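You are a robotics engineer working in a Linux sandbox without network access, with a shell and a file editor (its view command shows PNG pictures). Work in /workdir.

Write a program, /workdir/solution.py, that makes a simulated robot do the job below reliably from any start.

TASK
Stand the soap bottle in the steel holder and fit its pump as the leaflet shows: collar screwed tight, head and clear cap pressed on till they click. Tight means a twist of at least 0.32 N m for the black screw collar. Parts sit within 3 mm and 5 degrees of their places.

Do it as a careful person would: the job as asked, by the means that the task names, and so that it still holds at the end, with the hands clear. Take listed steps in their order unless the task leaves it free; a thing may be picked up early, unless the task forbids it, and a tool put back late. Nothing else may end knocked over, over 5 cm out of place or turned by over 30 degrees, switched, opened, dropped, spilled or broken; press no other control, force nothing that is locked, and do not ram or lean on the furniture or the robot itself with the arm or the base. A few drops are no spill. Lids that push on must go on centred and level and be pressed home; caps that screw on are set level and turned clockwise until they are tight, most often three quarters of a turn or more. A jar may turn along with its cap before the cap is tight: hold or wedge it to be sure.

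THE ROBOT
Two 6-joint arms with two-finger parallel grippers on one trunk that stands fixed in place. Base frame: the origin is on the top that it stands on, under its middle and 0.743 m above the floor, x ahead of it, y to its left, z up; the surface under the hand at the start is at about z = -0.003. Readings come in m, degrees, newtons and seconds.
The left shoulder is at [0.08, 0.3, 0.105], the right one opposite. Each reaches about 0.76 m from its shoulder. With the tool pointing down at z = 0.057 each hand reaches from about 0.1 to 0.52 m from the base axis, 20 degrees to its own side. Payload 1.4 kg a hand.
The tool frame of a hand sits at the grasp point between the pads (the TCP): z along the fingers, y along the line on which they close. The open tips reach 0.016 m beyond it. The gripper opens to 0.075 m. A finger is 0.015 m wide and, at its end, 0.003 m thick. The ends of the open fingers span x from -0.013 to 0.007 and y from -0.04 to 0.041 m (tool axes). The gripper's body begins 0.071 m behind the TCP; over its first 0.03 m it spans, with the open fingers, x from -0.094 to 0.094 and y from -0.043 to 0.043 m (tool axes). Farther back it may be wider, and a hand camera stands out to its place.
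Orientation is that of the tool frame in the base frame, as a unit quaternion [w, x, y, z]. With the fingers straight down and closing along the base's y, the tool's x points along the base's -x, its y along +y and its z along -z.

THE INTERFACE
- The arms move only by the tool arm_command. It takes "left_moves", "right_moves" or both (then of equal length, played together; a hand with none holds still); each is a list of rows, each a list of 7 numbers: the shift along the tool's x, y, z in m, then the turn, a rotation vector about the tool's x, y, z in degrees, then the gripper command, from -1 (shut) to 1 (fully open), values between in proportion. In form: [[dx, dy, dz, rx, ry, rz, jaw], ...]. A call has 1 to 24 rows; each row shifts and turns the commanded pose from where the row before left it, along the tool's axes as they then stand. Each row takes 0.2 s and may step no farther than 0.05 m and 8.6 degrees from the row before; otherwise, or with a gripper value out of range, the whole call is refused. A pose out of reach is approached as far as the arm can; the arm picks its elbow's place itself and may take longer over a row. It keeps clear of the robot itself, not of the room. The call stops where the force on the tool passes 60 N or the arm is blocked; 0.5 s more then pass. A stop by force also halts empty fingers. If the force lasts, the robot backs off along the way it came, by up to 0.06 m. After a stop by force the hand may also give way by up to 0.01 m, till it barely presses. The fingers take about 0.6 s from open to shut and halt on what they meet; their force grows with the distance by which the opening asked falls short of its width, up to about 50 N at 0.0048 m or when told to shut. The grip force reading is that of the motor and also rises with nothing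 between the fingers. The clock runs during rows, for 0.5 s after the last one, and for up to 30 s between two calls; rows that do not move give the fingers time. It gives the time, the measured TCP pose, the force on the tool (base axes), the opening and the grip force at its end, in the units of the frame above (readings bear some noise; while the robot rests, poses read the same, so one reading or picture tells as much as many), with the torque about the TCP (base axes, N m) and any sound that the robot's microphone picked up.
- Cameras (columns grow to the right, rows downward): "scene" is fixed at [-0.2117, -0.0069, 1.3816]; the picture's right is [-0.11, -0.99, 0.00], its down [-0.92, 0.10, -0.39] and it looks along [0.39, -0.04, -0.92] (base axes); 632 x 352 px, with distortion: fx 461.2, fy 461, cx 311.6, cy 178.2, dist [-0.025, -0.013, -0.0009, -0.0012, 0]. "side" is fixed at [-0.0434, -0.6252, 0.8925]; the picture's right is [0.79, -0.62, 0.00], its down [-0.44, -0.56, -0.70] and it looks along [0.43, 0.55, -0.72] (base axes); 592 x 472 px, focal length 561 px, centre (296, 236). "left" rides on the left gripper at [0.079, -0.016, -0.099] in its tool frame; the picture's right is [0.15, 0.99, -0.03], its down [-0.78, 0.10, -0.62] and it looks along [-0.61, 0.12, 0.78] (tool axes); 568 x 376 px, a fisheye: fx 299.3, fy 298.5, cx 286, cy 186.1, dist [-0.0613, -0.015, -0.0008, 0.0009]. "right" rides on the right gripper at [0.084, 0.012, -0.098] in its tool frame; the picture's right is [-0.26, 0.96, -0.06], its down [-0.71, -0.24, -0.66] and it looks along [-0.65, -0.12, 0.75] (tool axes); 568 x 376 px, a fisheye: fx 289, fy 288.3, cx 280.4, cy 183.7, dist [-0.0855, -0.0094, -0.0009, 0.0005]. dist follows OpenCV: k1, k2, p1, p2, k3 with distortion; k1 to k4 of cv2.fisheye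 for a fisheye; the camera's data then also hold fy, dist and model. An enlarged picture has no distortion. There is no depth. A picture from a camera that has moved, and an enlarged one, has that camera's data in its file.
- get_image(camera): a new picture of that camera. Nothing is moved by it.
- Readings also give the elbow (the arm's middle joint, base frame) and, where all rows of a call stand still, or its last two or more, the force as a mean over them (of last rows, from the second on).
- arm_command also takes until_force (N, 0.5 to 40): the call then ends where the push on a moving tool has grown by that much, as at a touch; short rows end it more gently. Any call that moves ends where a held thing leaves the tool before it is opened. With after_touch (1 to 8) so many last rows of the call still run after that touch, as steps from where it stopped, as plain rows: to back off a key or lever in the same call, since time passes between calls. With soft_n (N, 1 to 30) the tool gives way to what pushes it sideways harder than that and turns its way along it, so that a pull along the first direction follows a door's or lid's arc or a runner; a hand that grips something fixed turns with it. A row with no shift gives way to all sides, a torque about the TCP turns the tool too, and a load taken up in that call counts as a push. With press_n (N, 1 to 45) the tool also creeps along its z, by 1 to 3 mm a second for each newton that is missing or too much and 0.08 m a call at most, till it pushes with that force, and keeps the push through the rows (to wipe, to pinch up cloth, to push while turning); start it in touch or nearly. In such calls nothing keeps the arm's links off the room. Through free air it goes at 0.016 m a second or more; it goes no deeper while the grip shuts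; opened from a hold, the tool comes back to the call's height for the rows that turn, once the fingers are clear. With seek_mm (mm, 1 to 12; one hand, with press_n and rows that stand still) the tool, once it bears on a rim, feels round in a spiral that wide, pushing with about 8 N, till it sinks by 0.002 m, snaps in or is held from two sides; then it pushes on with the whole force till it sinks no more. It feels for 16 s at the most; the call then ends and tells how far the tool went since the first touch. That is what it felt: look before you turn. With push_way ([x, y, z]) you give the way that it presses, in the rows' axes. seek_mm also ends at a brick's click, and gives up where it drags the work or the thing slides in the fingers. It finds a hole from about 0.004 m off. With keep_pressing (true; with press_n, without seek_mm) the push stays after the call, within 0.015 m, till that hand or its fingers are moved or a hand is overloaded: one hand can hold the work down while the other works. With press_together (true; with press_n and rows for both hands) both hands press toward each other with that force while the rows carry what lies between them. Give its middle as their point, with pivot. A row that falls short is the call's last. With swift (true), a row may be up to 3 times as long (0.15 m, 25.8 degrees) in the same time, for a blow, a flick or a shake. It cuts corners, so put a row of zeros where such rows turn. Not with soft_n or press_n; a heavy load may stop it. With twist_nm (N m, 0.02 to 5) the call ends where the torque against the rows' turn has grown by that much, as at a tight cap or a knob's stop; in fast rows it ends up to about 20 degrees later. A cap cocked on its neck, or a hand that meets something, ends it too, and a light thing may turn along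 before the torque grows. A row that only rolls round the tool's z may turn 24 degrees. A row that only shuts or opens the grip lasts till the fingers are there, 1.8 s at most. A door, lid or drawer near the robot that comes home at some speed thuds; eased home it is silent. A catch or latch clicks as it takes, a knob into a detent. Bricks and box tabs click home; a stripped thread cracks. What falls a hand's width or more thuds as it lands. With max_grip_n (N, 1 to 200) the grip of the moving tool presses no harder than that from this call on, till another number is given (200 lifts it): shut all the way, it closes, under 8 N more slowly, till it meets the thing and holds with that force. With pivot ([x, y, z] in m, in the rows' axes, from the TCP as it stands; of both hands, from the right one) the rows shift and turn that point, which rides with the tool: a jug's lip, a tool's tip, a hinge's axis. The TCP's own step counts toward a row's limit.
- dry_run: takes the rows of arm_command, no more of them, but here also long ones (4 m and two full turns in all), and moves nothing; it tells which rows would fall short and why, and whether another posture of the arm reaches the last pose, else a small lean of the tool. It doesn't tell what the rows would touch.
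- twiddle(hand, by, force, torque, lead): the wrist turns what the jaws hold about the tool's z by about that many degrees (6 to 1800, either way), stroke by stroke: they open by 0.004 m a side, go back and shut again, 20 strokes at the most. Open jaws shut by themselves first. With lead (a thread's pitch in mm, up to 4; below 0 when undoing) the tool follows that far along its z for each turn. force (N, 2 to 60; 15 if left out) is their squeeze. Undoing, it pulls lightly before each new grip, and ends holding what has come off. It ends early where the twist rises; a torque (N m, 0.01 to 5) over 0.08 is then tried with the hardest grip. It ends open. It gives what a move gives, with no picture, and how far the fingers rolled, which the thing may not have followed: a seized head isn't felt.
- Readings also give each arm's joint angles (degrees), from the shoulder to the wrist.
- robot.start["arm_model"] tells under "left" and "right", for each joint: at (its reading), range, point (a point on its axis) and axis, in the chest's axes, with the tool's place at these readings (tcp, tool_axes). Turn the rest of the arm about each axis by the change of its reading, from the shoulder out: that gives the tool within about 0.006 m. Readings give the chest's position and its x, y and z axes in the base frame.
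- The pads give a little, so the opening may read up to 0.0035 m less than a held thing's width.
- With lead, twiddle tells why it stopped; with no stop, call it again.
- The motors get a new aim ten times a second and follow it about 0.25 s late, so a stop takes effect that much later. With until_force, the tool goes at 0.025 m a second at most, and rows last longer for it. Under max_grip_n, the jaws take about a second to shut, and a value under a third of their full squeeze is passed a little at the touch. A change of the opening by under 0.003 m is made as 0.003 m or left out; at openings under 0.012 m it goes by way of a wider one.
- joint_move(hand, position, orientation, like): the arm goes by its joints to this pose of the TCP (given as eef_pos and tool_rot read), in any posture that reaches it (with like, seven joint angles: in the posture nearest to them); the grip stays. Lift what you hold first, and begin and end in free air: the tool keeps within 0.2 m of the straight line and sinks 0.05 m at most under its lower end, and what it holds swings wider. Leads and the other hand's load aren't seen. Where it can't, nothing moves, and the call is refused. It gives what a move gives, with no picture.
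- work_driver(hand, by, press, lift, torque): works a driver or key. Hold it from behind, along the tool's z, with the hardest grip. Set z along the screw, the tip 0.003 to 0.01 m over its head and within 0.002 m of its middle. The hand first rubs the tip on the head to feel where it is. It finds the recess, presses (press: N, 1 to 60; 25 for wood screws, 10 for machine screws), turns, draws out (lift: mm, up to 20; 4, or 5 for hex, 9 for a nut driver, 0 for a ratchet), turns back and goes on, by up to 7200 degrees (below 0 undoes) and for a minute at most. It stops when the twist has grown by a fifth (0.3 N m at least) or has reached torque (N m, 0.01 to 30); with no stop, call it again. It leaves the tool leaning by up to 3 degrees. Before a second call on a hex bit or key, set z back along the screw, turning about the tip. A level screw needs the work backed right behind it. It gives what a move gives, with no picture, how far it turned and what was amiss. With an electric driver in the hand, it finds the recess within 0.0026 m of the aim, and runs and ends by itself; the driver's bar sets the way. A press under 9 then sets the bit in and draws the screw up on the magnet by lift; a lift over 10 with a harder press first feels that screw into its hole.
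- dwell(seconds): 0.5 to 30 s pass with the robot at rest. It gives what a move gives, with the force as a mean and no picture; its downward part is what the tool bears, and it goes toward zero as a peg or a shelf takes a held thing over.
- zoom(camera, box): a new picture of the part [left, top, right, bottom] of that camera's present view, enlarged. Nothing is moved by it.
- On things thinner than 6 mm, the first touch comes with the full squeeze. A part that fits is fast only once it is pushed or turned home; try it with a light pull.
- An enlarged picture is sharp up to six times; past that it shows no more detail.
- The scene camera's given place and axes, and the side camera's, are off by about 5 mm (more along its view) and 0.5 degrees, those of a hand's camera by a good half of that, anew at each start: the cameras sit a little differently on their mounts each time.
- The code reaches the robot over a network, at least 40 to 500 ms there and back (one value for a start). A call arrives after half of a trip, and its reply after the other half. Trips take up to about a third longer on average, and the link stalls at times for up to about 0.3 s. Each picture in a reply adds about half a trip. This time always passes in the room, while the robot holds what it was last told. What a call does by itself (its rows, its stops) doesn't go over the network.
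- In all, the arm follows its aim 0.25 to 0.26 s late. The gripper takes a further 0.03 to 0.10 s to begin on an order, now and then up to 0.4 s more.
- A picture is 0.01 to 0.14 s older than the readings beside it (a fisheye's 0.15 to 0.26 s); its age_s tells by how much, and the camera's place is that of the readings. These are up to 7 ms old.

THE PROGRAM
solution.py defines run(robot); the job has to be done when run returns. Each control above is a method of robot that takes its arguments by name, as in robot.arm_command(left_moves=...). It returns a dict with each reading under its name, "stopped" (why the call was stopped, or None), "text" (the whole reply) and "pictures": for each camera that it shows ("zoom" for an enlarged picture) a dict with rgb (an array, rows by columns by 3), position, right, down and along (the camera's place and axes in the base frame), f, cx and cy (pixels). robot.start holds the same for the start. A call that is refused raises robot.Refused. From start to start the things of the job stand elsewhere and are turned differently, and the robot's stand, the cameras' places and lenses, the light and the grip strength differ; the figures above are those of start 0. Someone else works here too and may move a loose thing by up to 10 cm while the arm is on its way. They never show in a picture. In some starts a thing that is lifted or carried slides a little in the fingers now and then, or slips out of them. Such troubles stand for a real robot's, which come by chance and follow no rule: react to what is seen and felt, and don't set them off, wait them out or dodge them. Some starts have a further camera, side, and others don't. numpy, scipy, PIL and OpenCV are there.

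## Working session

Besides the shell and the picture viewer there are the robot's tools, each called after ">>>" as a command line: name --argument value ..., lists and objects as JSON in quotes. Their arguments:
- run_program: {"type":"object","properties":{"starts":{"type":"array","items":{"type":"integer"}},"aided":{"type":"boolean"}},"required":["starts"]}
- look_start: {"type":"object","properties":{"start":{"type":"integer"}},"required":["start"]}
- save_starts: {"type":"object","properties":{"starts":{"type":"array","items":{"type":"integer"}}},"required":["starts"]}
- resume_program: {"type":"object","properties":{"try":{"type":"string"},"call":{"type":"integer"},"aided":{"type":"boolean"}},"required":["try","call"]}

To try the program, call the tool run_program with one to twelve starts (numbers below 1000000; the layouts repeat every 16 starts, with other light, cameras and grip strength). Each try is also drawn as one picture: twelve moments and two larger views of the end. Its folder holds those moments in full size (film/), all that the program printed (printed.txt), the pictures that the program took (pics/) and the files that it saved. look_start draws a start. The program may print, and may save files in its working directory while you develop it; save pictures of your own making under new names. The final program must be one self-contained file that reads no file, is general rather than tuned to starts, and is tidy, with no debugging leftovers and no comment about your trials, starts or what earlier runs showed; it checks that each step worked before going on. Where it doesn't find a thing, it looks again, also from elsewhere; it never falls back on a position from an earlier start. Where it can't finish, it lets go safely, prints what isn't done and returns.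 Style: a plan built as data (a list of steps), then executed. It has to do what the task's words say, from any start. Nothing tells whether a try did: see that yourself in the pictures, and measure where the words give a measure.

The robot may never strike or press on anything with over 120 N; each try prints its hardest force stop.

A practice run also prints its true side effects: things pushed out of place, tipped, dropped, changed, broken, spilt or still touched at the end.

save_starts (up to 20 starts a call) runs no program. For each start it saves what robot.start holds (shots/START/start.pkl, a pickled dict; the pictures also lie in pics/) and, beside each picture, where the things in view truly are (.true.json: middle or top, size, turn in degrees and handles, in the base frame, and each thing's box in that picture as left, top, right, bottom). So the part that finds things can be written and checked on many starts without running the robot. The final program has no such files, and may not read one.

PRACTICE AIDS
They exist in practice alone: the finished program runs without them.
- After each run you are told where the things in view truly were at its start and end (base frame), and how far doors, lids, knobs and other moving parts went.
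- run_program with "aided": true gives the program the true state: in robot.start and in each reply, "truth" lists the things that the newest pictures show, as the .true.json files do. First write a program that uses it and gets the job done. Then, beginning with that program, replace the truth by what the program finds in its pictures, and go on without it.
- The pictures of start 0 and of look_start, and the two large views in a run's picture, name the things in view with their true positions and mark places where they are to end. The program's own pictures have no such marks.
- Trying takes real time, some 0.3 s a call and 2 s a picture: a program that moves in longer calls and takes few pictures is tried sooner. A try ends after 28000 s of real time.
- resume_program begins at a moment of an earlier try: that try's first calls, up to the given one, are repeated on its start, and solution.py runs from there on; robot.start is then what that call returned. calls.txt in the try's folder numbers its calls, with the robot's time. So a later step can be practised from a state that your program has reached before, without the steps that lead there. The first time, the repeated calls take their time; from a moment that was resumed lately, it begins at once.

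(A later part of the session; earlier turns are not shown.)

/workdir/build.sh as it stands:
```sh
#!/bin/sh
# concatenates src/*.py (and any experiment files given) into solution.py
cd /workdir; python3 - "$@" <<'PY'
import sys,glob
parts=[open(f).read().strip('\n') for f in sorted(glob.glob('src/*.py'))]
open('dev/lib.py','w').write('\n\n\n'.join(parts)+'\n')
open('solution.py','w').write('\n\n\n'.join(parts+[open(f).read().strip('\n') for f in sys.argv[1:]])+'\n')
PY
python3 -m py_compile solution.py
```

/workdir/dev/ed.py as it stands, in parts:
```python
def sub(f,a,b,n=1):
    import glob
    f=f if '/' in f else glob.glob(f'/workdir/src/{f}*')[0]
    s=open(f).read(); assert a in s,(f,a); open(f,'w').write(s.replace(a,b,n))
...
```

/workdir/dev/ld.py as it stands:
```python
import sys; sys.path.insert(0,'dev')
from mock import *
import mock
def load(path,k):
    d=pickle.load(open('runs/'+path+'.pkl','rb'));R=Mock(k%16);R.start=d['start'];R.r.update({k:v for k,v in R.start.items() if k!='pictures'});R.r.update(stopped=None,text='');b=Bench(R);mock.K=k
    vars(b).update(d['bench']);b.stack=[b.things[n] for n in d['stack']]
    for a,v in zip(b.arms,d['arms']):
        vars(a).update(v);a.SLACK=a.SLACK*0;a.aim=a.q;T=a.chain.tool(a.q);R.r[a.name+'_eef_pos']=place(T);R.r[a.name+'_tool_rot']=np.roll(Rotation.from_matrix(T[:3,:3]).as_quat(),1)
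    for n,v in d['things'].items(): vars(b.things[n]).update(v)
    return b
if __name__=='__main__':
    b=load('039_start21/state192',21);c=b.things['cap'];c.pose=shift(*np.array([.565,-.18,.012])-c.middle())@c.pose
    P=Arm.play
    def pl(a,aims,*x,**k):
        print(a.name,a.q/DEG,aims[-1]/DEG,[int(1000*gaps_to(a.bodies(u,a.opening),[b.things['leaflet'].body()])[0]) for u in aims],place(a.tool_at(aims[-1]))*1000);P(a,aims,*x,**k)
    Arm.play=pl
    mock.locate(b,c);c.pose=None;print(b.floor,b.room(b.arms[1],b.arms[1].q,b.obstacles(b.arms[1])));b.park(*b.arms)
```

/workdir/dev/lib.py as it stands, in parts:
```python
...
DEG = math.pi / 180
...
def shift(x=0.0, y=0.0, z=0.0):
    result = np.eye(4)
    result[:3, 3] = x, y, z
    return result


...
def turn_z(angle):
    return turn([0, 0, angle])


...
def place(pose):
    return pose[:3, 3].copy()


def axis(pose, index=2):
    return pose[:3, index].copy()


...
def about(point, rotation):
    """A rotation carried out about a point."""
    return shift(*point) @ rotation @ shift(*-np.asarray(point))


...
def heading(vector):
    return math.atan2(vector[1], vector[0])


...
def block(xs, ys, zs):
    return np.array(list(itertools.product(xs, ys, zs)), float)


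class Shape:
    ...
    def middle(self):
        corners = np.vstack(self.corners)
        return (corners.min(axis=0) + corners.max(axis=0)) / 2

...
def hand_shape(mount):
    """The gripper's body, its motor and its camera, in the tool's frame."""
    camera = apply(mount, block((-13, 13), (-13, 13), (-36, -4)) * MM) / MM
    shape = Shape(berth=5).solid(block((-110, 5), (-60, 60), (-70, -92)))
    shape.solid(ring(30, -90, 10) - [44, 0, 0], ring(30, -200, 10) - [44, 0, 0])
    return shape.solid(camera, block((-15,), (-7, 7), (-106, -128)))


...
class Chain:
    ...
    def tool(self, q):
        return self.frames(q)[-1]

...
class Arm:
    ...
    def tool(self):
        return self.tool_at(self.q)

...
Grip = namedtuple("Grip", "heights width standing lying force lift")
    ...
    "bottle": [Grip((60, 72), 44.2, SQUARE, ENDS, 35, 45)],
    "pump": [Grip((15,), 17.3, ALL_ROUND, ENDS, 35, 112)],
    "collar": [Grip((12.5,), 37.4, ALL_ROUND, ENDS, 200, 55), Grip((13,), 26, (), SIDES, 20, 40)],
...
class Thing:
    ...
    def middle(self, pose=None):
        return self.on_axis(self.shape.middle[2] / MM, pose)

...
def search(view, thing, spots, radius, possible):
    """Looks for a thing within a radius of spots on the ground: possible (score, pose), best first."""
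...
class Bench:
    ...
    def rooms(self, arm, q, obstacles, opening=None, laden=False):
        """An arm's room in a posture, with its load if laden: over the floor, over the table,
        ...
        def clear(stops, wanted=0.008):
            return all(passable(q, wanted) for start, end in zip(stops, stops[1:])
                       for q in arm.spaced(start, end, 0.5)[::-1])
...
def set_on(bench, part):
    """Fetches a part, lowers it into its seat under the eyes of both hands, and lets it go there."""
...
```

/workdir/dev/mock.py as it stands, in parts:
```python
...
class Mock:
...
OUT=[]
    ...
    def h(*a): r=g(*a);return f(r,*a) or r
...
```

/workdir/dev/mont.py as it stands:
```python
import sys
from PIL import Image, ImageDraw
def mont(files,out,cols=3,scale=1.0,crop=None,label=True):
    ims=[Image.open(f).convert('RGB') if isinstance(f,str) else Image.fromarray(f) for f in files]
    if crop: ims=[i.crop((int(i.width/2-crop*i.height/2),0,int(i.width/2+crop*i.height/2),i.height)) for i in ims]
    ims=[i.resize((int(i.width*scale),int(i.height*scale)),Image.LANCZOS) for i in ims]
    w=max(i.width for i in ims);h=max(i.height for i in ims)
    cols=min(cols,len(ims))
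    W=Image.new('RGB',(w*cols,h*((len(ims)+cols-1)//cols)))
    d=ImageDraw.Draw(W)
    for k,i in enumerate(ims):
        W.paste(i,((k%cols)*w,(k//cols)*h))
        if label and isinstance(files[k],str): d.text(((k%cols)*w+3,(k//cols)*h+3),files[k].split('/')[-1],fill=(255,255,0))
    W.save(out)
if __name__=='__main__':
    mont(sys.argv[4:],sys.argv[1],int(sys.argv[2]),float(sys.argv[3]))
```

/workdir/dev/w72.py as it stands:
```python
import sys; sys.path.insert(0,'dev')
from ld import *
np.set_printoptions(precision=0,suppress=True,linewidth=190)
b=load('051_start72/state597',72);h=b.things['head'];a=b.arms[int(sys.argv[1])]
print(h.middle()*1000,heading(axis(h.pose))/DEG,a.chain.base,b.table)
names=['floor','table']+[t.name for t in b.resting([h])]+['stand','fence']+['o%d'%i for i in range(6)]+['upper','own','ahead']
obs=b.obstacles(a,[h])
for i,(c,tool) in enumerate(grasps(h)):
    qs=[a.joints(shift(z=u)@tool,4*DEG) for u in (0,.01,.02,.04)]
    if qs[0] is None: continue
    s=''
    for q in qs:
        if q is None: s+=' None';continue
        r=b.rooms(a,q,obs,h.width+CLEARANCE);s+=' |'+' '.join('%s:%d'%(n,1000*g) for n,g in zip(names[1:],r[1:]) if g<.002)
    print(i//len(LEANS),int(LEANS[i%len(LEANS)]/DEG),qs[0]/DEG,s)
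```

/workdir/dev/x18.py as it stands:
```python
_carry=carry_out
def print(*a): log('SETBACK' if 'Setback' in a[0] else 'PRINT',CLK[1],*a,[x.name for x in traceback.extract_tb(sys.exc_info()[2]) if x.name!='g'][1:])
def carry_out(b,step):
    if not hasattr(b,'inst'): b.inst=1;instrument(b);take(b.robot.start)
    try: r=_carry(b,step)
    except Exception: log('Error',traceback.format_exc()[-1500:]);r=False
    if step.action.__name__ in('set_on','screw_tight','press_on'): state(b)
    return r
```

View /workdir/v/a.png

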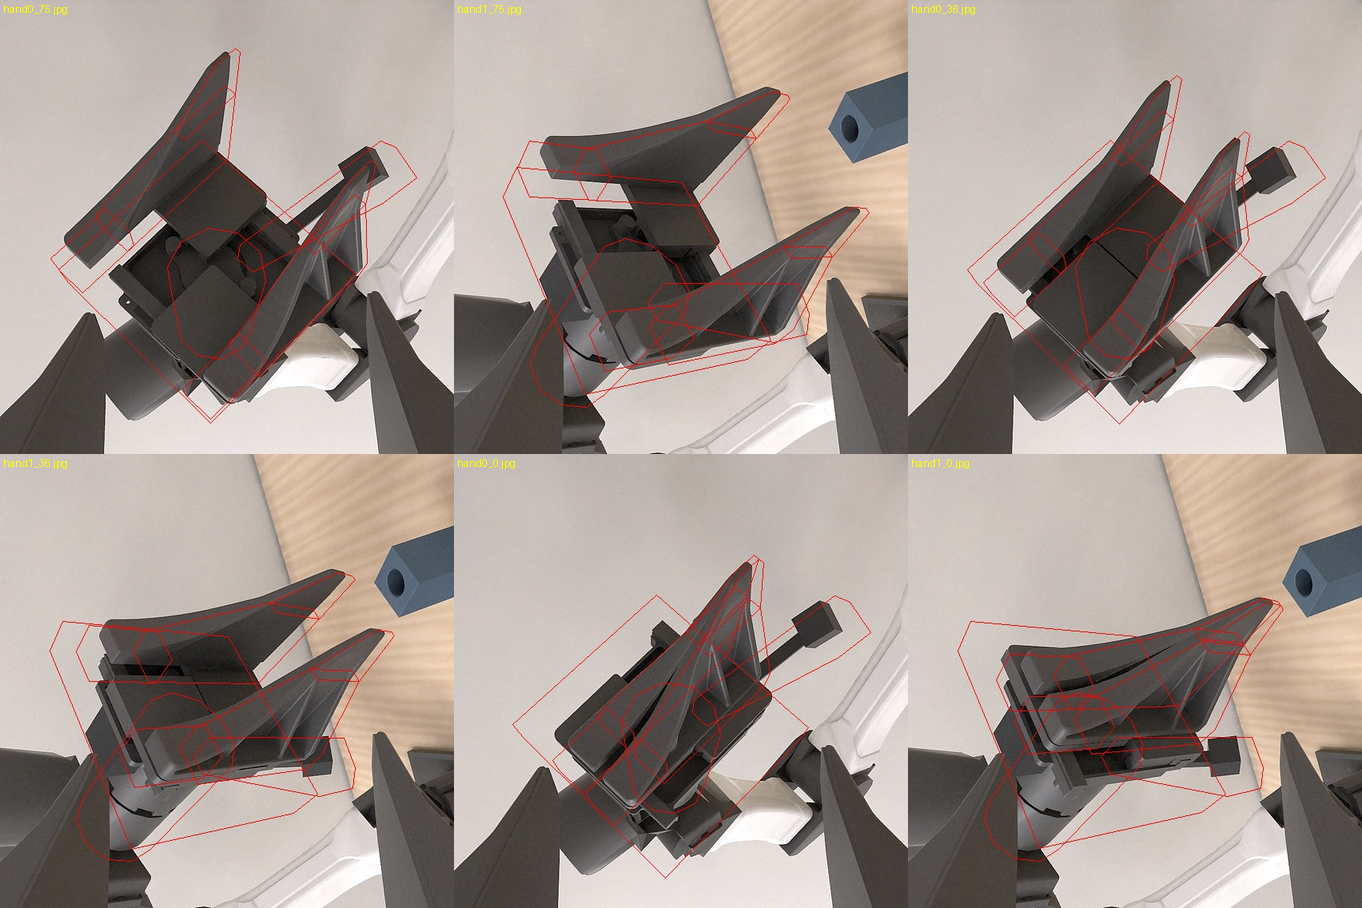

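```bash
cd /workdir && cat dev/ed.py && python3 - <<'E'
import sys; sys.path.insert(0,'dev')
from ed import *
sub('40','block((-110, 5), (-60, 60), (-70, -92))','block((-98, 7), (-47, 47), (-70, -98))')
E
./build.sh dev/dbg.py dev/x18.py; python3 dev/w72.py 1 | cut -c1-150 | awk 'NR<8 || (NR>19&&NR<23) || (NR>36&&NR<42)'; python3 dev/w72.py 0 | tail -4; cat > dev/dr2.py <<'E'
import sys; sys.path.insert(0,'dev')
from dr import *
G=[];OK=[]
for n,qs,t in out:
    m=re.search(r'\(row (\d+): the arm would meet the robot.s body; short by ([\d.]+)',t);a=A[n]
    f=lambda q:int(1000*b.rooms(a,q,[b.stand,b.fence],.075)[2:].min())
    if m:
        k=int(m[1])-1;d=norm(place(a.chain.tool(qs[k])-a.chain.tool(qs[k-1])));q=qs[k]+(qs[k-1]-qs[k])*min(float(m[2])/d,1);G.append(f(q))
    elif 'meet' not in t: OK.append(f(qs[-1]))
print(sorted(G));print(sorted(OK)[:110])
E
python3 dev/dr2.py
```

```text
def sub(f,a,b,n=1):
    import glob
    f=f if '/' in f else glob.glob(f'/workdir/src/{f}*')[0]
    s=open(f).read(); assert a in s,(f,a); open(f,'w').write(s.replace(a,b,n))
def cut(f,a,b,new):
    import glob
    f=f if '/' in f else glob.glob(f'/workdir/src/{f}*')[0]
    s=open(f).read(); i=s.index(a); j=s.index(b,i) if b else len(s); open(f,'w').write(s[:i]+new+s[j:])
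[ 158. -259.    5.] -157.35722190179717 [ 0. -0.  0.] -0.009882047165285178
1 -29 [-26.  -5.  59.  58.  18.  36.]  |board:1 | | |
1 -27 [-24.  -8.  60.  57.  17.  39.]  |board:1 fence:0 |fence:0 |fence:0 upper:0 |fence:0
1 -24 [-22. -12.  61.  57.  16.  41.]  |fence:0 |fence:0 |fence:0 upper:-1 |fence:0 upper:1
1 -21 [-20. -16.  62.  57.  14.  44.]  |fence:-2 |fence:-2 upper:0 |fence:-2 upper:-4 |fence:-2 upper:0
1 -18 [-18. -19.  62.  57.  13.  46.]  |fence:-3 upper:1 |fence:-3 upper:-1 |fence:-3 upper:-5 |fence:-3 upper:-1
1 -14 [-16. -22.  63.  57.  11.  49.]  |fence:-5 upper:0 |fence:-5 upper:-2 |fence:-5 upper:-6 |fence:-5 upper:-2
1 24 [ 41. -35.  64.  66. -23. 108.]  |fence:-10 upper:-10 |fence:-10 upper:-10 |fence:-10 upper:-4 |fence:-9 upper:1
2 -29 [25. 11. 43. 64. -0.  1.]  |cap:-13 upper:-4 own:-12 |cap:-10 upper:-4 own:-12 |cap:-3 upper:-3 own:-11 |upper:-1 own:-10
2 -27 [25.  8. 45. 63. -0.  1.]  |cap:-12 upper:-8 own:-16 |cap:-7 upper:-7 own:-15 |cap:1 upper:-6 own:-14 |upper:-3 own:-12
2 18 [ 25. -51.  69.  52.  -0.   1.]  |stand:-9 fence:-57 upper:-30 own:-17 None None |fence:-25 upper:-29 own:-36
3 -29 [ 75.  -5.  59.  58. -19. -35.]  |stand:-3 fence:-16 own:0 |stand:1 fence:-14 |fence:-10 |fence:1
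3 -27 [ 74.  -9.  60.  57. -18. -37.]  |stand:-2 fence:-15 |fence:-13 |fence:-9 upper:0 |fence:0
3 -24 [ 72. -12.  61.  57. -17. -40.]  |stand:1 fence:-16 |fence:-12 upper:1 |fence:-6 upper:-2 |fence:-1 upper:1
3 -21 [ 70. -16.  62.  57. -15. -42.]  |fence:-14 upper:1 |fence:-9 upper:0 |fence:-3 upper:-4 |fence:-2 upper:0
1 42 [-81.  43. -11.  20.   8. -10.]  |fence:-10 o0:-4 |fence:-9 o0:-1 |fence:-9 o0:0 |fence:-4 o0:0
1 45 [-82.  41.  -6.  14.   8. -10.]  |fence:-9 o0:-2 |fence:-9 o0:0 |fence:-7 o0:0 |fence:-2 o0:1
1 48 [-82.  40.  -2.   8.   9.  -9.]  |fence:-9 o0:-1 |fence:-9 o0:1 |fence:-5 |fence:0
1 51 [-82.  38.   3.   2.  10.  -9.]  |table:0 fence:-10 o0:0 |fence:-7 |fence:-3 |fence:0
[-112, -99, -30, -28, -28, -27, -27, -25, -25, -24, -23, -22, -19, -19, -19, -18, -17, -17, -17, -16, -16, -15, -14, -13, -11, -11, -10, -10, -9, -9, -8, -8, -8, -8, -7, -7, -7, -7, -6, -5, -5, -5, -4, -4, -4, -4, -4, -4, -4, -4, -3, -3, -2, -2, -2, -2, -2, -2, -2, -1, -1, -1, 0, 0, 0, 0, 0, 0, 0, 0, 1, 1, 1, 1, 2, 2, 5]
[-126, -123, -116, -114, -110, -100, -100, -99, -97, -86, -82, -74, -56, -39, -36, -35, -34, -29, -29, -21, -19, -19, -16, -16, -15, -15, -15, -15, -14, -14, -13, -13, -12, -12, -12, -12, -12, -11, -11, -11, -11, -11, -10, -9, -9, -7, -7, -7, -6, -5, -4, -4, -3, -3, -3, -3, -3, -2, -2, -2, -2, -1, -1, -1, 0, 0, 0, 0, 0, 0, 0, 0, 0, 0, 0, 0, 0, 0, 0, 0, 1, 1, 1, 2, 2, 2, 3, 3, 3, 4, 4, 5, 5, 5, 6, 6, 6, 6, 7, 7, 7, 8, 8, 8, 8, 8, 8, 8, 9, 9]
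```

```bash
cd /workdir && cat > dev/w73.py <<'E'
import sys; sys.path.insert(0,'dev')
from ld import *
for k in map(int,sys.argv[1:]):
    b=load('051_start72/state597',72);h=b.things['head'];mock.B=b;OUT.clear();rng=np.random.default_rng(k);t0=time.time()
    h.pose=shift(*rng.uniform(-.008,.002,2))@about(h.middle(),turn_z(k*DEG))@h.pose;b.robot.floor=h.width-.001;p=h.middle()*1000;hd=heading(axis(h.pose))/DEG
    try: set_on(b,h)
    except Setback as e: OUT.append('FAIL %s %s'%(e,[x.name for x in traceback.extract_tb(e.__traceback__)][1:]))
    print(k,p,int(hd),*OUT,int(time.time()-t0),flush=True)
E
cat dev/par.sh; time dev/par.sh dev/w73.py $(seq 0 15 179); ls shots; grep -h "^TRUE" runs/0*_start{8,24,40,56}/log.txt 2>/dev/null | head -2
```

```text
#!/bin/bash
# dev/par.sh script args... : splits args over two processes
export OMP_NUM_THREADS=1; S=$1; shift; A=(); B=(); i=0
for x in "$@"; do if ((i++%2)); then B+=($x); else A+=($x); fi; done
python3 $S "${A[@]}" > /tmp/o0 2>&1 & python3 $S "${B[@]}" > /tmp/o1 2>&1; wait; cat /tmp/o0 /tmp/o1 | sort -n -s -k1,1
0 [ 157. -264.    5.] -157 (narrow) R~90:29 (0) R~0:29 (11) R11 F67 11
15 [ 157. -259.    5.] -142 (narrow) R~90:20 (0) R~0:29 (11) R11 F67 10
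30 [ 153. -263.    5.] -127 R~90:15 (0) R~0:29 (11) R11 F67 12
45 [ 156. -262.    5.] -112 (narrow) R~90:20 (0) R~0:29 (12) R11 F67 11
60 [ 153. -267.    5.] -97 R~90:8 (0) R~0:29 (12) R11 F67 14
75 [ 152. -266.    5.] -82 R~90:20 (0) R~0:20 (20) R11 F67 14
90 [ 154. -260.    5.] -67 (narrow) R~0:29 (14) R11 F67 8
105 [ 157. -257.    5.] -52 (narrow) R~0:29 (14) R11 F67 7
120 [ 159. -267.    5.] -37 (narrow) R~0:29 (11) R11 F67 7
135 [ 156. -264.    5.] -22 (narrow) R~0:24 (17) R11 F67 6
150 [ 150. -258.    5.] -7 R~0:17 (20) R11 F67 13
165 [ 155. -261.    5.] 7 (narrow) R~90:15 (0) R~0:29 (11) R11 F67 11
0
1
10
11
12
13
14
15
16
17
18
19
2
3
4
5
6
7
8
9
TRUE holder[264 -43   7] y123 t0 bottle[ 0  0 46] y33 t0 pump[ 37 259  63] y29 t0 collar[  47 -217    4] y169 t0 head[-107 -203   -5] y-84 t71 cap[  -5 -183   10] y63 t90
TRUE holder[264 -43   7] y123 t0 bottle[ 0  0 46] y34 t0 pump[ 0 -1 70] y-12 t0 collar[  47 -217    4] y169 t0 head[-107 -203   -5] y-84 t71 cap[  -5 -183   10] y63 t90
real	1m9.110s
user	2m11.877s
sys	0m0.136s
```

```bash
cd /workdir && grep -B9 -A1 "SETBACK" runs/051_start57/log.txt | cut -c1-200; echo; grep -B9 -A3 "SETBACK" runs/051_start67/log.txt | cut -c1-200; cat src/82_inspect.py
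```

```text
  meas 191 bottle #15 sc [0.63 0.67] [0.77 0.83] side 0.7 z 10.4 tilt 0.2 spin 0.2 hold [18.9  2.4 55.4]
TRUE holder[ 286 -126   12] y142 t0 bottle[ 0 -1 48] y-128 t0 pump[ 40 192  65] y89 t0 collar[-111 -158    5] y-109 t0 head[ -47 -214    3] y-2 t0 cap[  26 -259    3] y96 t90
== set_on pump [260.1, 198] cpu 83 rss 350
  recog 206 pump #16 [0.75 0.65] sup 236 True [328.  67.  77.] t0 h17
 plan pump left direct q [-39.  -6.  25.  35.  -5.   3.] lean 35
  meas 211 pump #17 sc [0.72]  at [327.9  65.   76.9] t1 hold [26.5 -0.5 45.6]
  meas 213 pump #18 sc [0.73]  at [328.1  64.   76.3] t1 hold [11.5  0.4 24.3]
  meas 215 pump #19 sc [0.69]  at [328.5  63.6  76.4] t1 hold [-0.4  0.5  8.4]
  gripped 26.9
SETBACK 221 Setback in the step 'put the pump into the bottle': the fingers did not close on the pump. ['set_on', 'fetch', 'pick']
   !! [291.1, 222] stopped in row 1 (left hand): the held thing left the tool; the commanded pose is now the measured one None

 plan head right LAYOVER 0 q [ 33.  34.   7.  63. -26. -56.] lean 29
  meas 612 head #54 sc [0.75]  at [ 378.9 -227.5   -0.8] t90 hold [-25.1   2.1  48.7]
  meas 614 head #55 sc [0.79]  at [ 379.2 -227.3   -1.4] t90 hold [-13.2   0.2  28.5]
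  meas 616 head #56 sc [0.8]  at [ 379.4 -226.9   -1.3] t90 hold [-0.9 -0.9 11. ]
  gripped 24.0
  meas 621 head #57 sc [0.77]  at [ 382.2 -227.    34.6] t91 hold [ 0.1 -2.3 10.5]
  recog 641 head #58 [0.84 0.81] sup 224 True [ 320. -206.    0.] t1 h6
 plan head right direct q [ 22.   4.  35.  44. -17.  70.] lean 17
  meas 646 head #59 sc [0.13]  at [ 320.2 -206.1    0.1] t1 hold [13.4 -1.1 49.2]
SETBACK 646 Setback in the step 'set the head on the pump': the head isn't seen where it should be. ['set_on', 'fetch', 'pick', 'measure']
 stood down 651
TRUE holder[347 -25  10] y-172 t0 bottle[ 0  0 47] y-173 t0 pump[ 0 -1 71] y-34 t0 collar[  0   0 100] y11 t0 head[  -1 -118   -6] y-150 t0 cap[-159 -280    2] y0 t90
  recog 660 holder #60 [0.63 0.71] sup 573 True [343. -24.  66.] t0 h-3
# ---------------------------------------------------------------- close looks

def lay(views, cameras, part, pose, spread, others=()):
    """Fits a part, and other things that stay about put, to several views at once.

    Gives the Match and the poses of the cameras, of the part and of the others.
    """
    middle = part.middle(pose)
    starts = ([(middle, camera, doubts(1.0 if len(views) > 1 or others else 0.05, 0.2)) for camera in cameras]
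              + [(middle, pose, spread)]
              + [(other.middle(), other.pose, [*doubts(0.4, 0.01)[:5], 2 * DEG]) for other in others])

    def poses(values):
        return [about(point, from_steps(steps)) @ start
                for (point, start, _), steps in zip(starts, values.reshape(-1, 6))]

    def arrange(values):
        found = poses(values)
        return found[:len(views)], list(map(Thing.body, (part, *others), found[len(views):]))
    match = fit(views, arrange, np.ravel([start[2] for start in starts]), (14, 12, 10, 8, 6, 5, 4, 3, 2))
    return match, poses(match.values)


def correct(view, things, point):
    """Sets a view's camera right by known things, if they show well enough: the correction."""
    match = resect(view, list(map(Thing.body, things)), point, 3, 0.4)
    correction = about(point, from_steps(match.values * (match.score > 0.35)))
    view.pose = correction @ view.pose
    return correction


def crossing(views, points):
    """The point nearest to each view's line of sight through its point."""
    across = [np.eye(3) - 0.999 * np.outer(ray, ray)
              for ray in unit(np.array(points) - [place(view.pose) for view in views])]
    return np.linalg.solve(sum(across), sum(map(np.dot, across, points)))


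def lid_sign(view, cap, pose):
    """How clearly a view shows the inner rim of the cap's closed end where a pose puts it."""
    frame = cap.body(pose).frame
    eye, signs = apply(inv(frame), place(view.pose)), [0.0]
    for height in np.arange(46, 48.1, 0.5):
        rim = ring(16.35, height, 96) * MM
        rim = rim[rim[:, :2] @ unit(eye[:2]) * np.sign(rim[0, 2] - eye[2]) > 3 * MM]
        pixels, normals = edge_pixels(view.lens, inv(view.pose) @ frame, rim, np.cross(UP, rim))
        outside, inside = sample(view.smooth, [pixels + 2 * normals, pixels - 2 * normals])
        signs.append(norm(np.median(outside - inside, axis=0)))
    return max(signs)


def best_spin(views, cameras, part, pose):
    """A part's pose, spun about its axis to where the views bear it out best."""
    def support(spun):
        return fit(views, lambda _: (cameras, [part.body(spun)]), [], ()).support
    return max((pose @ turn_z(spin * DEG) for spin in np.arange(0, 360, 2.5)), key=support)


def recognise(views, part, point):
    """How a part rests near a point: the Match, its pose, and whether that is beyond doubt."""
    def fitted(cameras, pose):
        match, (*cameras, pose) = lay(views, cameras, part, pose, doubts(3, 8))
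        return match.support, match, cameras, pose

    def both_ways(pose):
        return pose, about(part.middle(pose), turn(math.pi * axis(pose, 0))) @ pose
    poses = [at(point - part.middle(rest), rest) for rest in part.fine_rests + part.rare_rests]
    guesses, found = [], []
    for results in zip(*(sweep(view, part, poses, 0.022, 60, by_colour=0) for view in views)):
        scores, slid = zip(*results)
        middles = list(map(part.middle, slid))
        guesses.append((sum(scores), shift(*crossing(views, middles) - middles[0]) @ slid[0]))
    for _, pose in best_first(guesses):
        if len(found) < 8 and sum(axis(pose) @ axis(other) > 0.9 for *_, other in found) < 3:
            found.append(fitted([view.pose for view in views], pose))
    *_, cameras, pose = best_first(found)[0]
    found += [fitted(cameras, best_spin(views, cameras, part, way)) for way in both_ways(pose)]
    support, match, _, pose = best_first(found)[0]
    if not part.shape.opaque:
        (more, pose), (less, _) = best_first((sum(lid_sign(view, part, way) for view in views), way)
                                             for way in both_ways(pose))
        return match, pose, more > 1.8 * less + 0.015
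    return match, pose, all(support > 20 + rival for rival, *_, other in found if axis(pose) @ axis(other) < 0.9)


def close_view(bench, part, point, earlier):
    """A hand's view of a point from another side than earlier views, set right by the landmarks."""
    def cost(sight):
        apart = [angle_between(sight, point - place(view.pose)) for view in earlier]
        return abs(angle_between(sight, -UP) - 45 * DEG) - min([55 * DEG, *apart])
    marks = [bench.things[name] for name in LANDMARKS if name != part.name]
    for arm in bench.nearest_first(point):
        bench.park(bench.other(arm))
        if bench.look_from(arm, point, part.shape.radius + np.array([0.19, 0.22, 0.27]), cost):
            correction = correct(bench.view(arm, point, 0.12, marks), marks, point)
            view = bench.view(arm, point, part.shape.radius + 0.022, [part])
            view.pose = correction @ view.pose
            return view
    return None


def inspect(bench, part):
    """Looks at a part from nearby till it is clear how it rests; False if it isn't there."""
    views, point, seen = [], part.middle(), False
    while len(views) < 4 and (view := close_view(bench, part, point, views)):
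        views.append(view)
        if len(views) > 1:
            match, pose, sure = recognise(views[-3:], part, point)
            seen = match.scores[-1].max() > 0.3 and match.score > 0.38
            if seen:
                point = part.middle(pose)
                sunk = bench.ground(point)[2] - part.heights(pose)[0]
                part.pose = shift(z=sunk * (0 < sunk < 4 * MM)) @ pose
                if sure:
                    return True
            elif match.scores.max() < 0.38 or len(views) > 2:
                return False
    return seen and match.score > 0.45


def locate(bench, part):
    """Finds a part where it was last seen, or else wherever a camera shows it now."""
    if part.pose is not None and inspect(bench, part):
        return
    part.pose = None
    for view in outlooks(bench):
        for part.pose in itertools.islice(sightings(bench, view, part), 3):
            if inspect(bench, part):
                return
        part.pose = None
    raise Setback(f"the {part.name} is nowhere to be seen")


def locate_stack(bench):
    """Finds the holder anew, with all that stands in it."""
    holder, things = bench.stack[0], bench.things
    whole = Thing(holder.name, joined([thing.body() for thing in bench.stack]), holder.colour,
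                  holder.rough_rests, holder.fine_rests)
    whole.pose, whole.size = holder.pose, holder.size
    bench.things = {thing.name: thing for thing in (*things.values(), whole) if thing not in bench.stack}
    try:
        locate(bench, whole)
    finally:
        bench.things = things
    turned = turn_z(wrap(heading(axis(inv(holder.pose) @ whole.pose, 0)), 90 * DEG))
    moved = shift(*(whole.middle() - whole.middle(holder.pose))[:2]) @ about(place(holder.pose), turned)
    for thing in bench.stack:
        thing.pose = moved @ thing.pose


def measure(bench, arms, part, tilt, stack=()):
    """Measures a part that is in or under the first of the hands, with the stack if it is over it."""
    arm, subjects = arms[0], [part, *stack]
    if arm.load is part:
        part.pose = arm.tool @ arm.hold
    point = (part.middle() + stack[-1].top) / 2 if stack else part.middle()
    radius = norm(part.middle() - point) + min(part.shape.radius, 0.05) + 0.016
    views = [bench.view(viewer, point, radius, subjects) for viewer in arms]
    starts = [([view.pose for view in views], part.pose)]
    if stack:
        for view in views:
            correct(view, stack, point)
        starts.append(([view.pose for view in views],
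                       views[0].pose @ inv(arm.mount) @ arm.hold if arm.load is part else part.pose))
    cameras, pose = starts[-1]
    middle = part.middle(pose)
    slid = crossing(views, [middle + slide(view, [part.body(pose)], middle, 0.012) for view in views])
    starts.append((cameras, shift(*slid - middle) @ pose))
    match, poses = max((lay(views, cameras, part, pose, [*doubts(3, tilt)[:5], 4 * DEG], stack)
                        for cameras, pose in starts), key=lambda result: result[0].support)
    seen = match.scores.max(axis=0)
    if seen[0] < 0.3 or stack and seen[1:].max() < 0.35:
        raise Setback(f"the {part.name if seen[0] < 0.3 else stack[-1].name} isn't seen where it should be")
    for viewer, camera in zip(arms, poses if stack else ()):
        viewer.drift = camera @ inv(viewer.tool @ viewer.mount) @ viewer.drift
    for thing, pose in zip(subjects, poses[len(arms):]):
        thing.pose = pose
    if arm.load is part:
        arm.hold = inv(arm.tool) @ part.pose
```

```bash
cd /workdir && python3 dev/mont.py v/a.png 4 0.7 runs/051_start57/m019* runs/051_start57/m02[0-1]* runs/051_start67/m059*; grep -A9 "SETBACK" runs/051_start57/log.txt | cut -c1-200 | tail -8; sed -n 214,223p runs/051_start57/calls.txt | cut -c1-260
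```

```text
 stood down 232
TRUE holder[ 286 -126   12] y142 t0 bottle[ 0 -1 48] y-128 t0 pump[ 40 192  65] y77 t0 collar[-111 -158    5] y-109 t0 head[ -47 -214    3] y-2 t0 cap[  26 -259    3] y96 t90
  recog 240 holder #20 [0.72 0.71] sup 404 True [ 287. -125.   53.] t0 h-38
== set_on pump [311.8, 240] cpu 94 rss 350
  recog 248 pump #21 [0.71 0.66] sup 213 True [329.  67.  77.] t0 h13
 plan pump left direct q [-45.  -4.  22.  39.  14. -25.] lean 35
  meas 253 pump #22 sc [0.73]  at [328.4  65.9  76.9] t0 hold [25.  -0.2 45. ]
  meas 255 pump #23 sc [0.78]  at [329.7  66.3  76.2] t0 hold [12.9 -1.1 24.3]
214 285.0 s arm_command
215 285.0 s zoom
216 285.9 s arm_command
217 286.7 s arm_command
218 287.5 s arm_command
219 288.2 s arm_command
220 289.0 s arm_command
221 290.2 s arm_command
222 291.1 s arm_command
223 291.9 s arm_command
```

View /workdir/v/a.png

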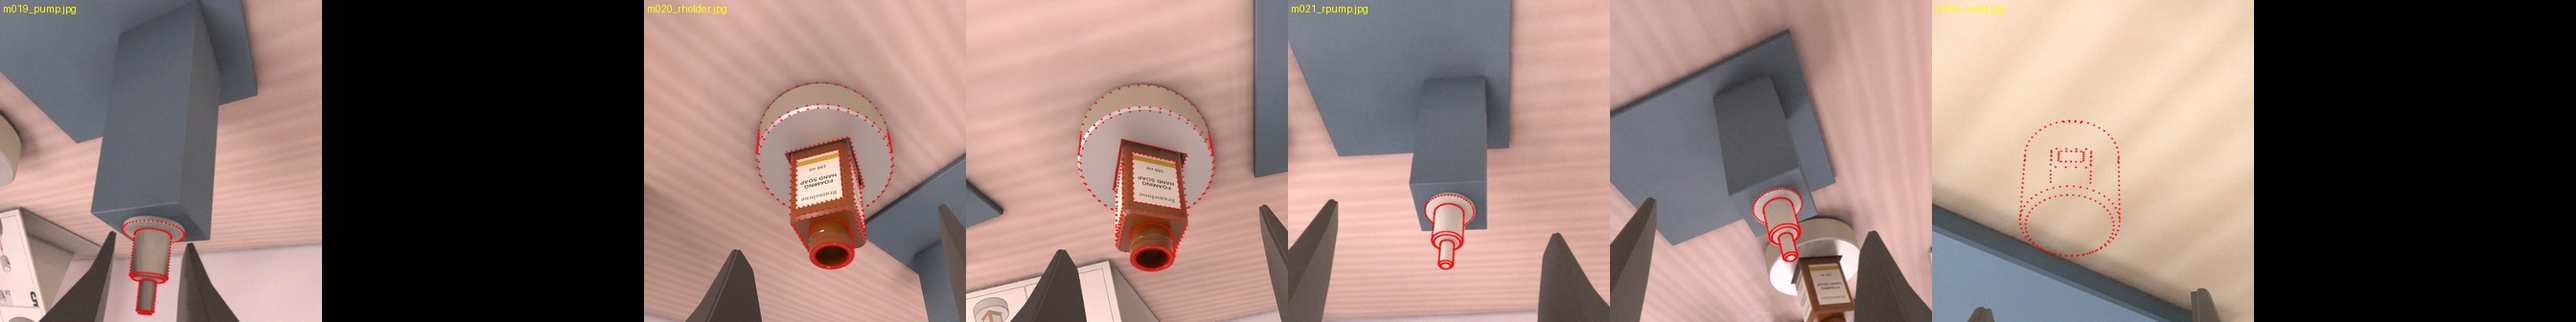

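```bash
cd /workdir && grep -n "def pump_shape" -A10 src/40_shape.py; python3 - <<'E'
import sys; sys.path.insert(0,'dev')
from ed import *
sub('60','"pump": [Grip((15,)','"pump": [Grip((16.5,)')
E
./build.sh dev/dbg.py dev/x18.py; time dev/par.sh dev/mock.py $(seq 0 15) | cut -c1-200
```

```text
145:def pump_shape():
146-    shape = Shape().lathe((2.2, -96), (2.2, -34)).lathe((3.6, -34), (11, -27), (11, 0))
147-    shape.lathe((14.5, 0), (14.5, 2.4)).lathe((8.65, 3.7), (8.65, 23.8), (7.45, 25))
148-    return shape.lathe((3.85, 26), (3.85, 39.5), (2.85, 40.5))
149-
150-
151-def collar_shape():
152-    shape = Shape().lathe((18.7, 0.3), (18.7, 17), (17.5, 18.4)).circle(16, 0.3)
153-    return shape.lathe((15.95, 19.3), (15.95, 25.05), (15, 26)).circle(9.4, 26)
154-
155-
0 |bot L11 |pum L29 |col R18 |sc R66 T0.80 straight g0.9 l66 F25 |hea R18 F59 |pr F61 |cap R~90:27 (0) R29 |pr F61 35s
1 |bot L18 |pum L36 |col R18 |sc R102 T0.68 back g1.3 l66 F25 |hea R18 F54 |pr F55 |cap R20 |pr F55 40s
2 |bot L12 |pum L29 |col R18 |sc R78 T0.76 back g2.1 l66 F29 |hea R18 F45 |pr F44 |cap R~90:15 (0) R29 |pr F44 52s
3 |bot L11 |pum L29 |col R18 |sc R96 T0.70 back g1.4 l66 F26 |hea R~0:29 (9) R17 F49 |pr F49 |cap R29 |pr F49 50s
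4 |bot L11 |pum L29 |col R12 |sc R114 T0.74 back g1.4 l66 F28 |hea R11 F83 |pr F79 |cap R29 |pr F85 46s
5 |bot L11 |pum L29 |col R11 |sc L168 T0.63 back g0.1 l66 F21 |hea R11 F64 |pr F62 |cap R~90:9 (0) R24 |pr F62 53s
6 |bot L18 |pum L36 |col R18 |sc R90 T0.68 straight g1.3 l66 F23 |hea R18 F57 |pr F59 |cap R29 |pr F59 34s
7 |bot L29 |pum L42 |col R12 |sc R66 T0.74 back g-0.4 l66 F23 |hea R18 F57 |pr F59 |cap R~90:15 (0) R29 |pr F63 43s
8 |bot L11 |pum L29 |col R12 |sc L156 T0.77 back g-0.2 l66 F26 |hea (narrow) R~90:8 (0) R~0:29 (11) R11 F69 |pr F66 |cap R24 |pr F70 51s
9 |bot L18 |pum L36 |col (narrow) R11 |sc R78 T0.63 back g-1.3 l66 F20 |hea R17 F35 |pr F78 |cap R29 |pr F78 47s
10 |bot L12 |pum L24 |col R12 |sc L180 T0.73 back g-1.0 l66 F23 |hea R12 F65 |pr F63 |cap R29 |pr F63 33s
11 |bot L18 |pum L36 |col R18 |sc R66 T0.69 straight g0.9 l66 F22 |hea R18 F57 |pr F58 |cap R~90:8 (0) R29 |pr F58 33s
12 |bot L11 |pum L24 |col R24 |sc L180 T0.67 back g-1.7 l66 F21 |hea R24 F40 |pr F56 |cap R~90:20 (0) R29 |pr F55 50s
13 |bot L11 |pum L29 |col R24 |sc L180 T0.82 back g-1.7 l66 F26 |hea R18 F53 |pr F56 |cap R39 |pr F56 46s
14 |bot (narrow) L24 |pum R42 |col R18 |sc R84 T0.82 back g-0.4 l66 F28 |hea R18 F49 |pr F47 |cap R~90:2 (0) R29 |pr F47 47s
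15 |bot L11 |pum L36 |col R11 |sc R96 T0.64 back g-1.6 l66 F20 |hea R11 F85 |pr F88 |cap R29 |pr F88 46s
real	6m1.707s
user	11m48.509s
sys	0m0.441s
```

```bash
cd /workdir && python3 - <<'E'
import sys; sys.path.insert(0,'dev')
from ed import *
sub('60','"pump": [Grip((16.5,)','"pump": [Grip((17.5,)')
E
./build.sh dev/dbg.py dev/x18.py; cat dev/s.sh
```

```text
#!/bin/sh
# summary of a run: dev/s.sh 032
cd /workdir; for d in runs/$1_*; do echo "--- $d"; grep -h "^ plan \|^ screw\|not there\|PRINT\|^calib\|MISSED\|!!\|OOR\|Setback\|Error\|SETBACK\|Refused\|stroke.*True\|push.* 48 " $d/log.txt | grep -v raise | sed 's/array//g; s/  */ /g; s/\.\([] ]\)/\1/g' | cut -c1-${2:-130}; grep TRUE $d/log.txt | tail -1 | sed 's/  */ /g'; done
```

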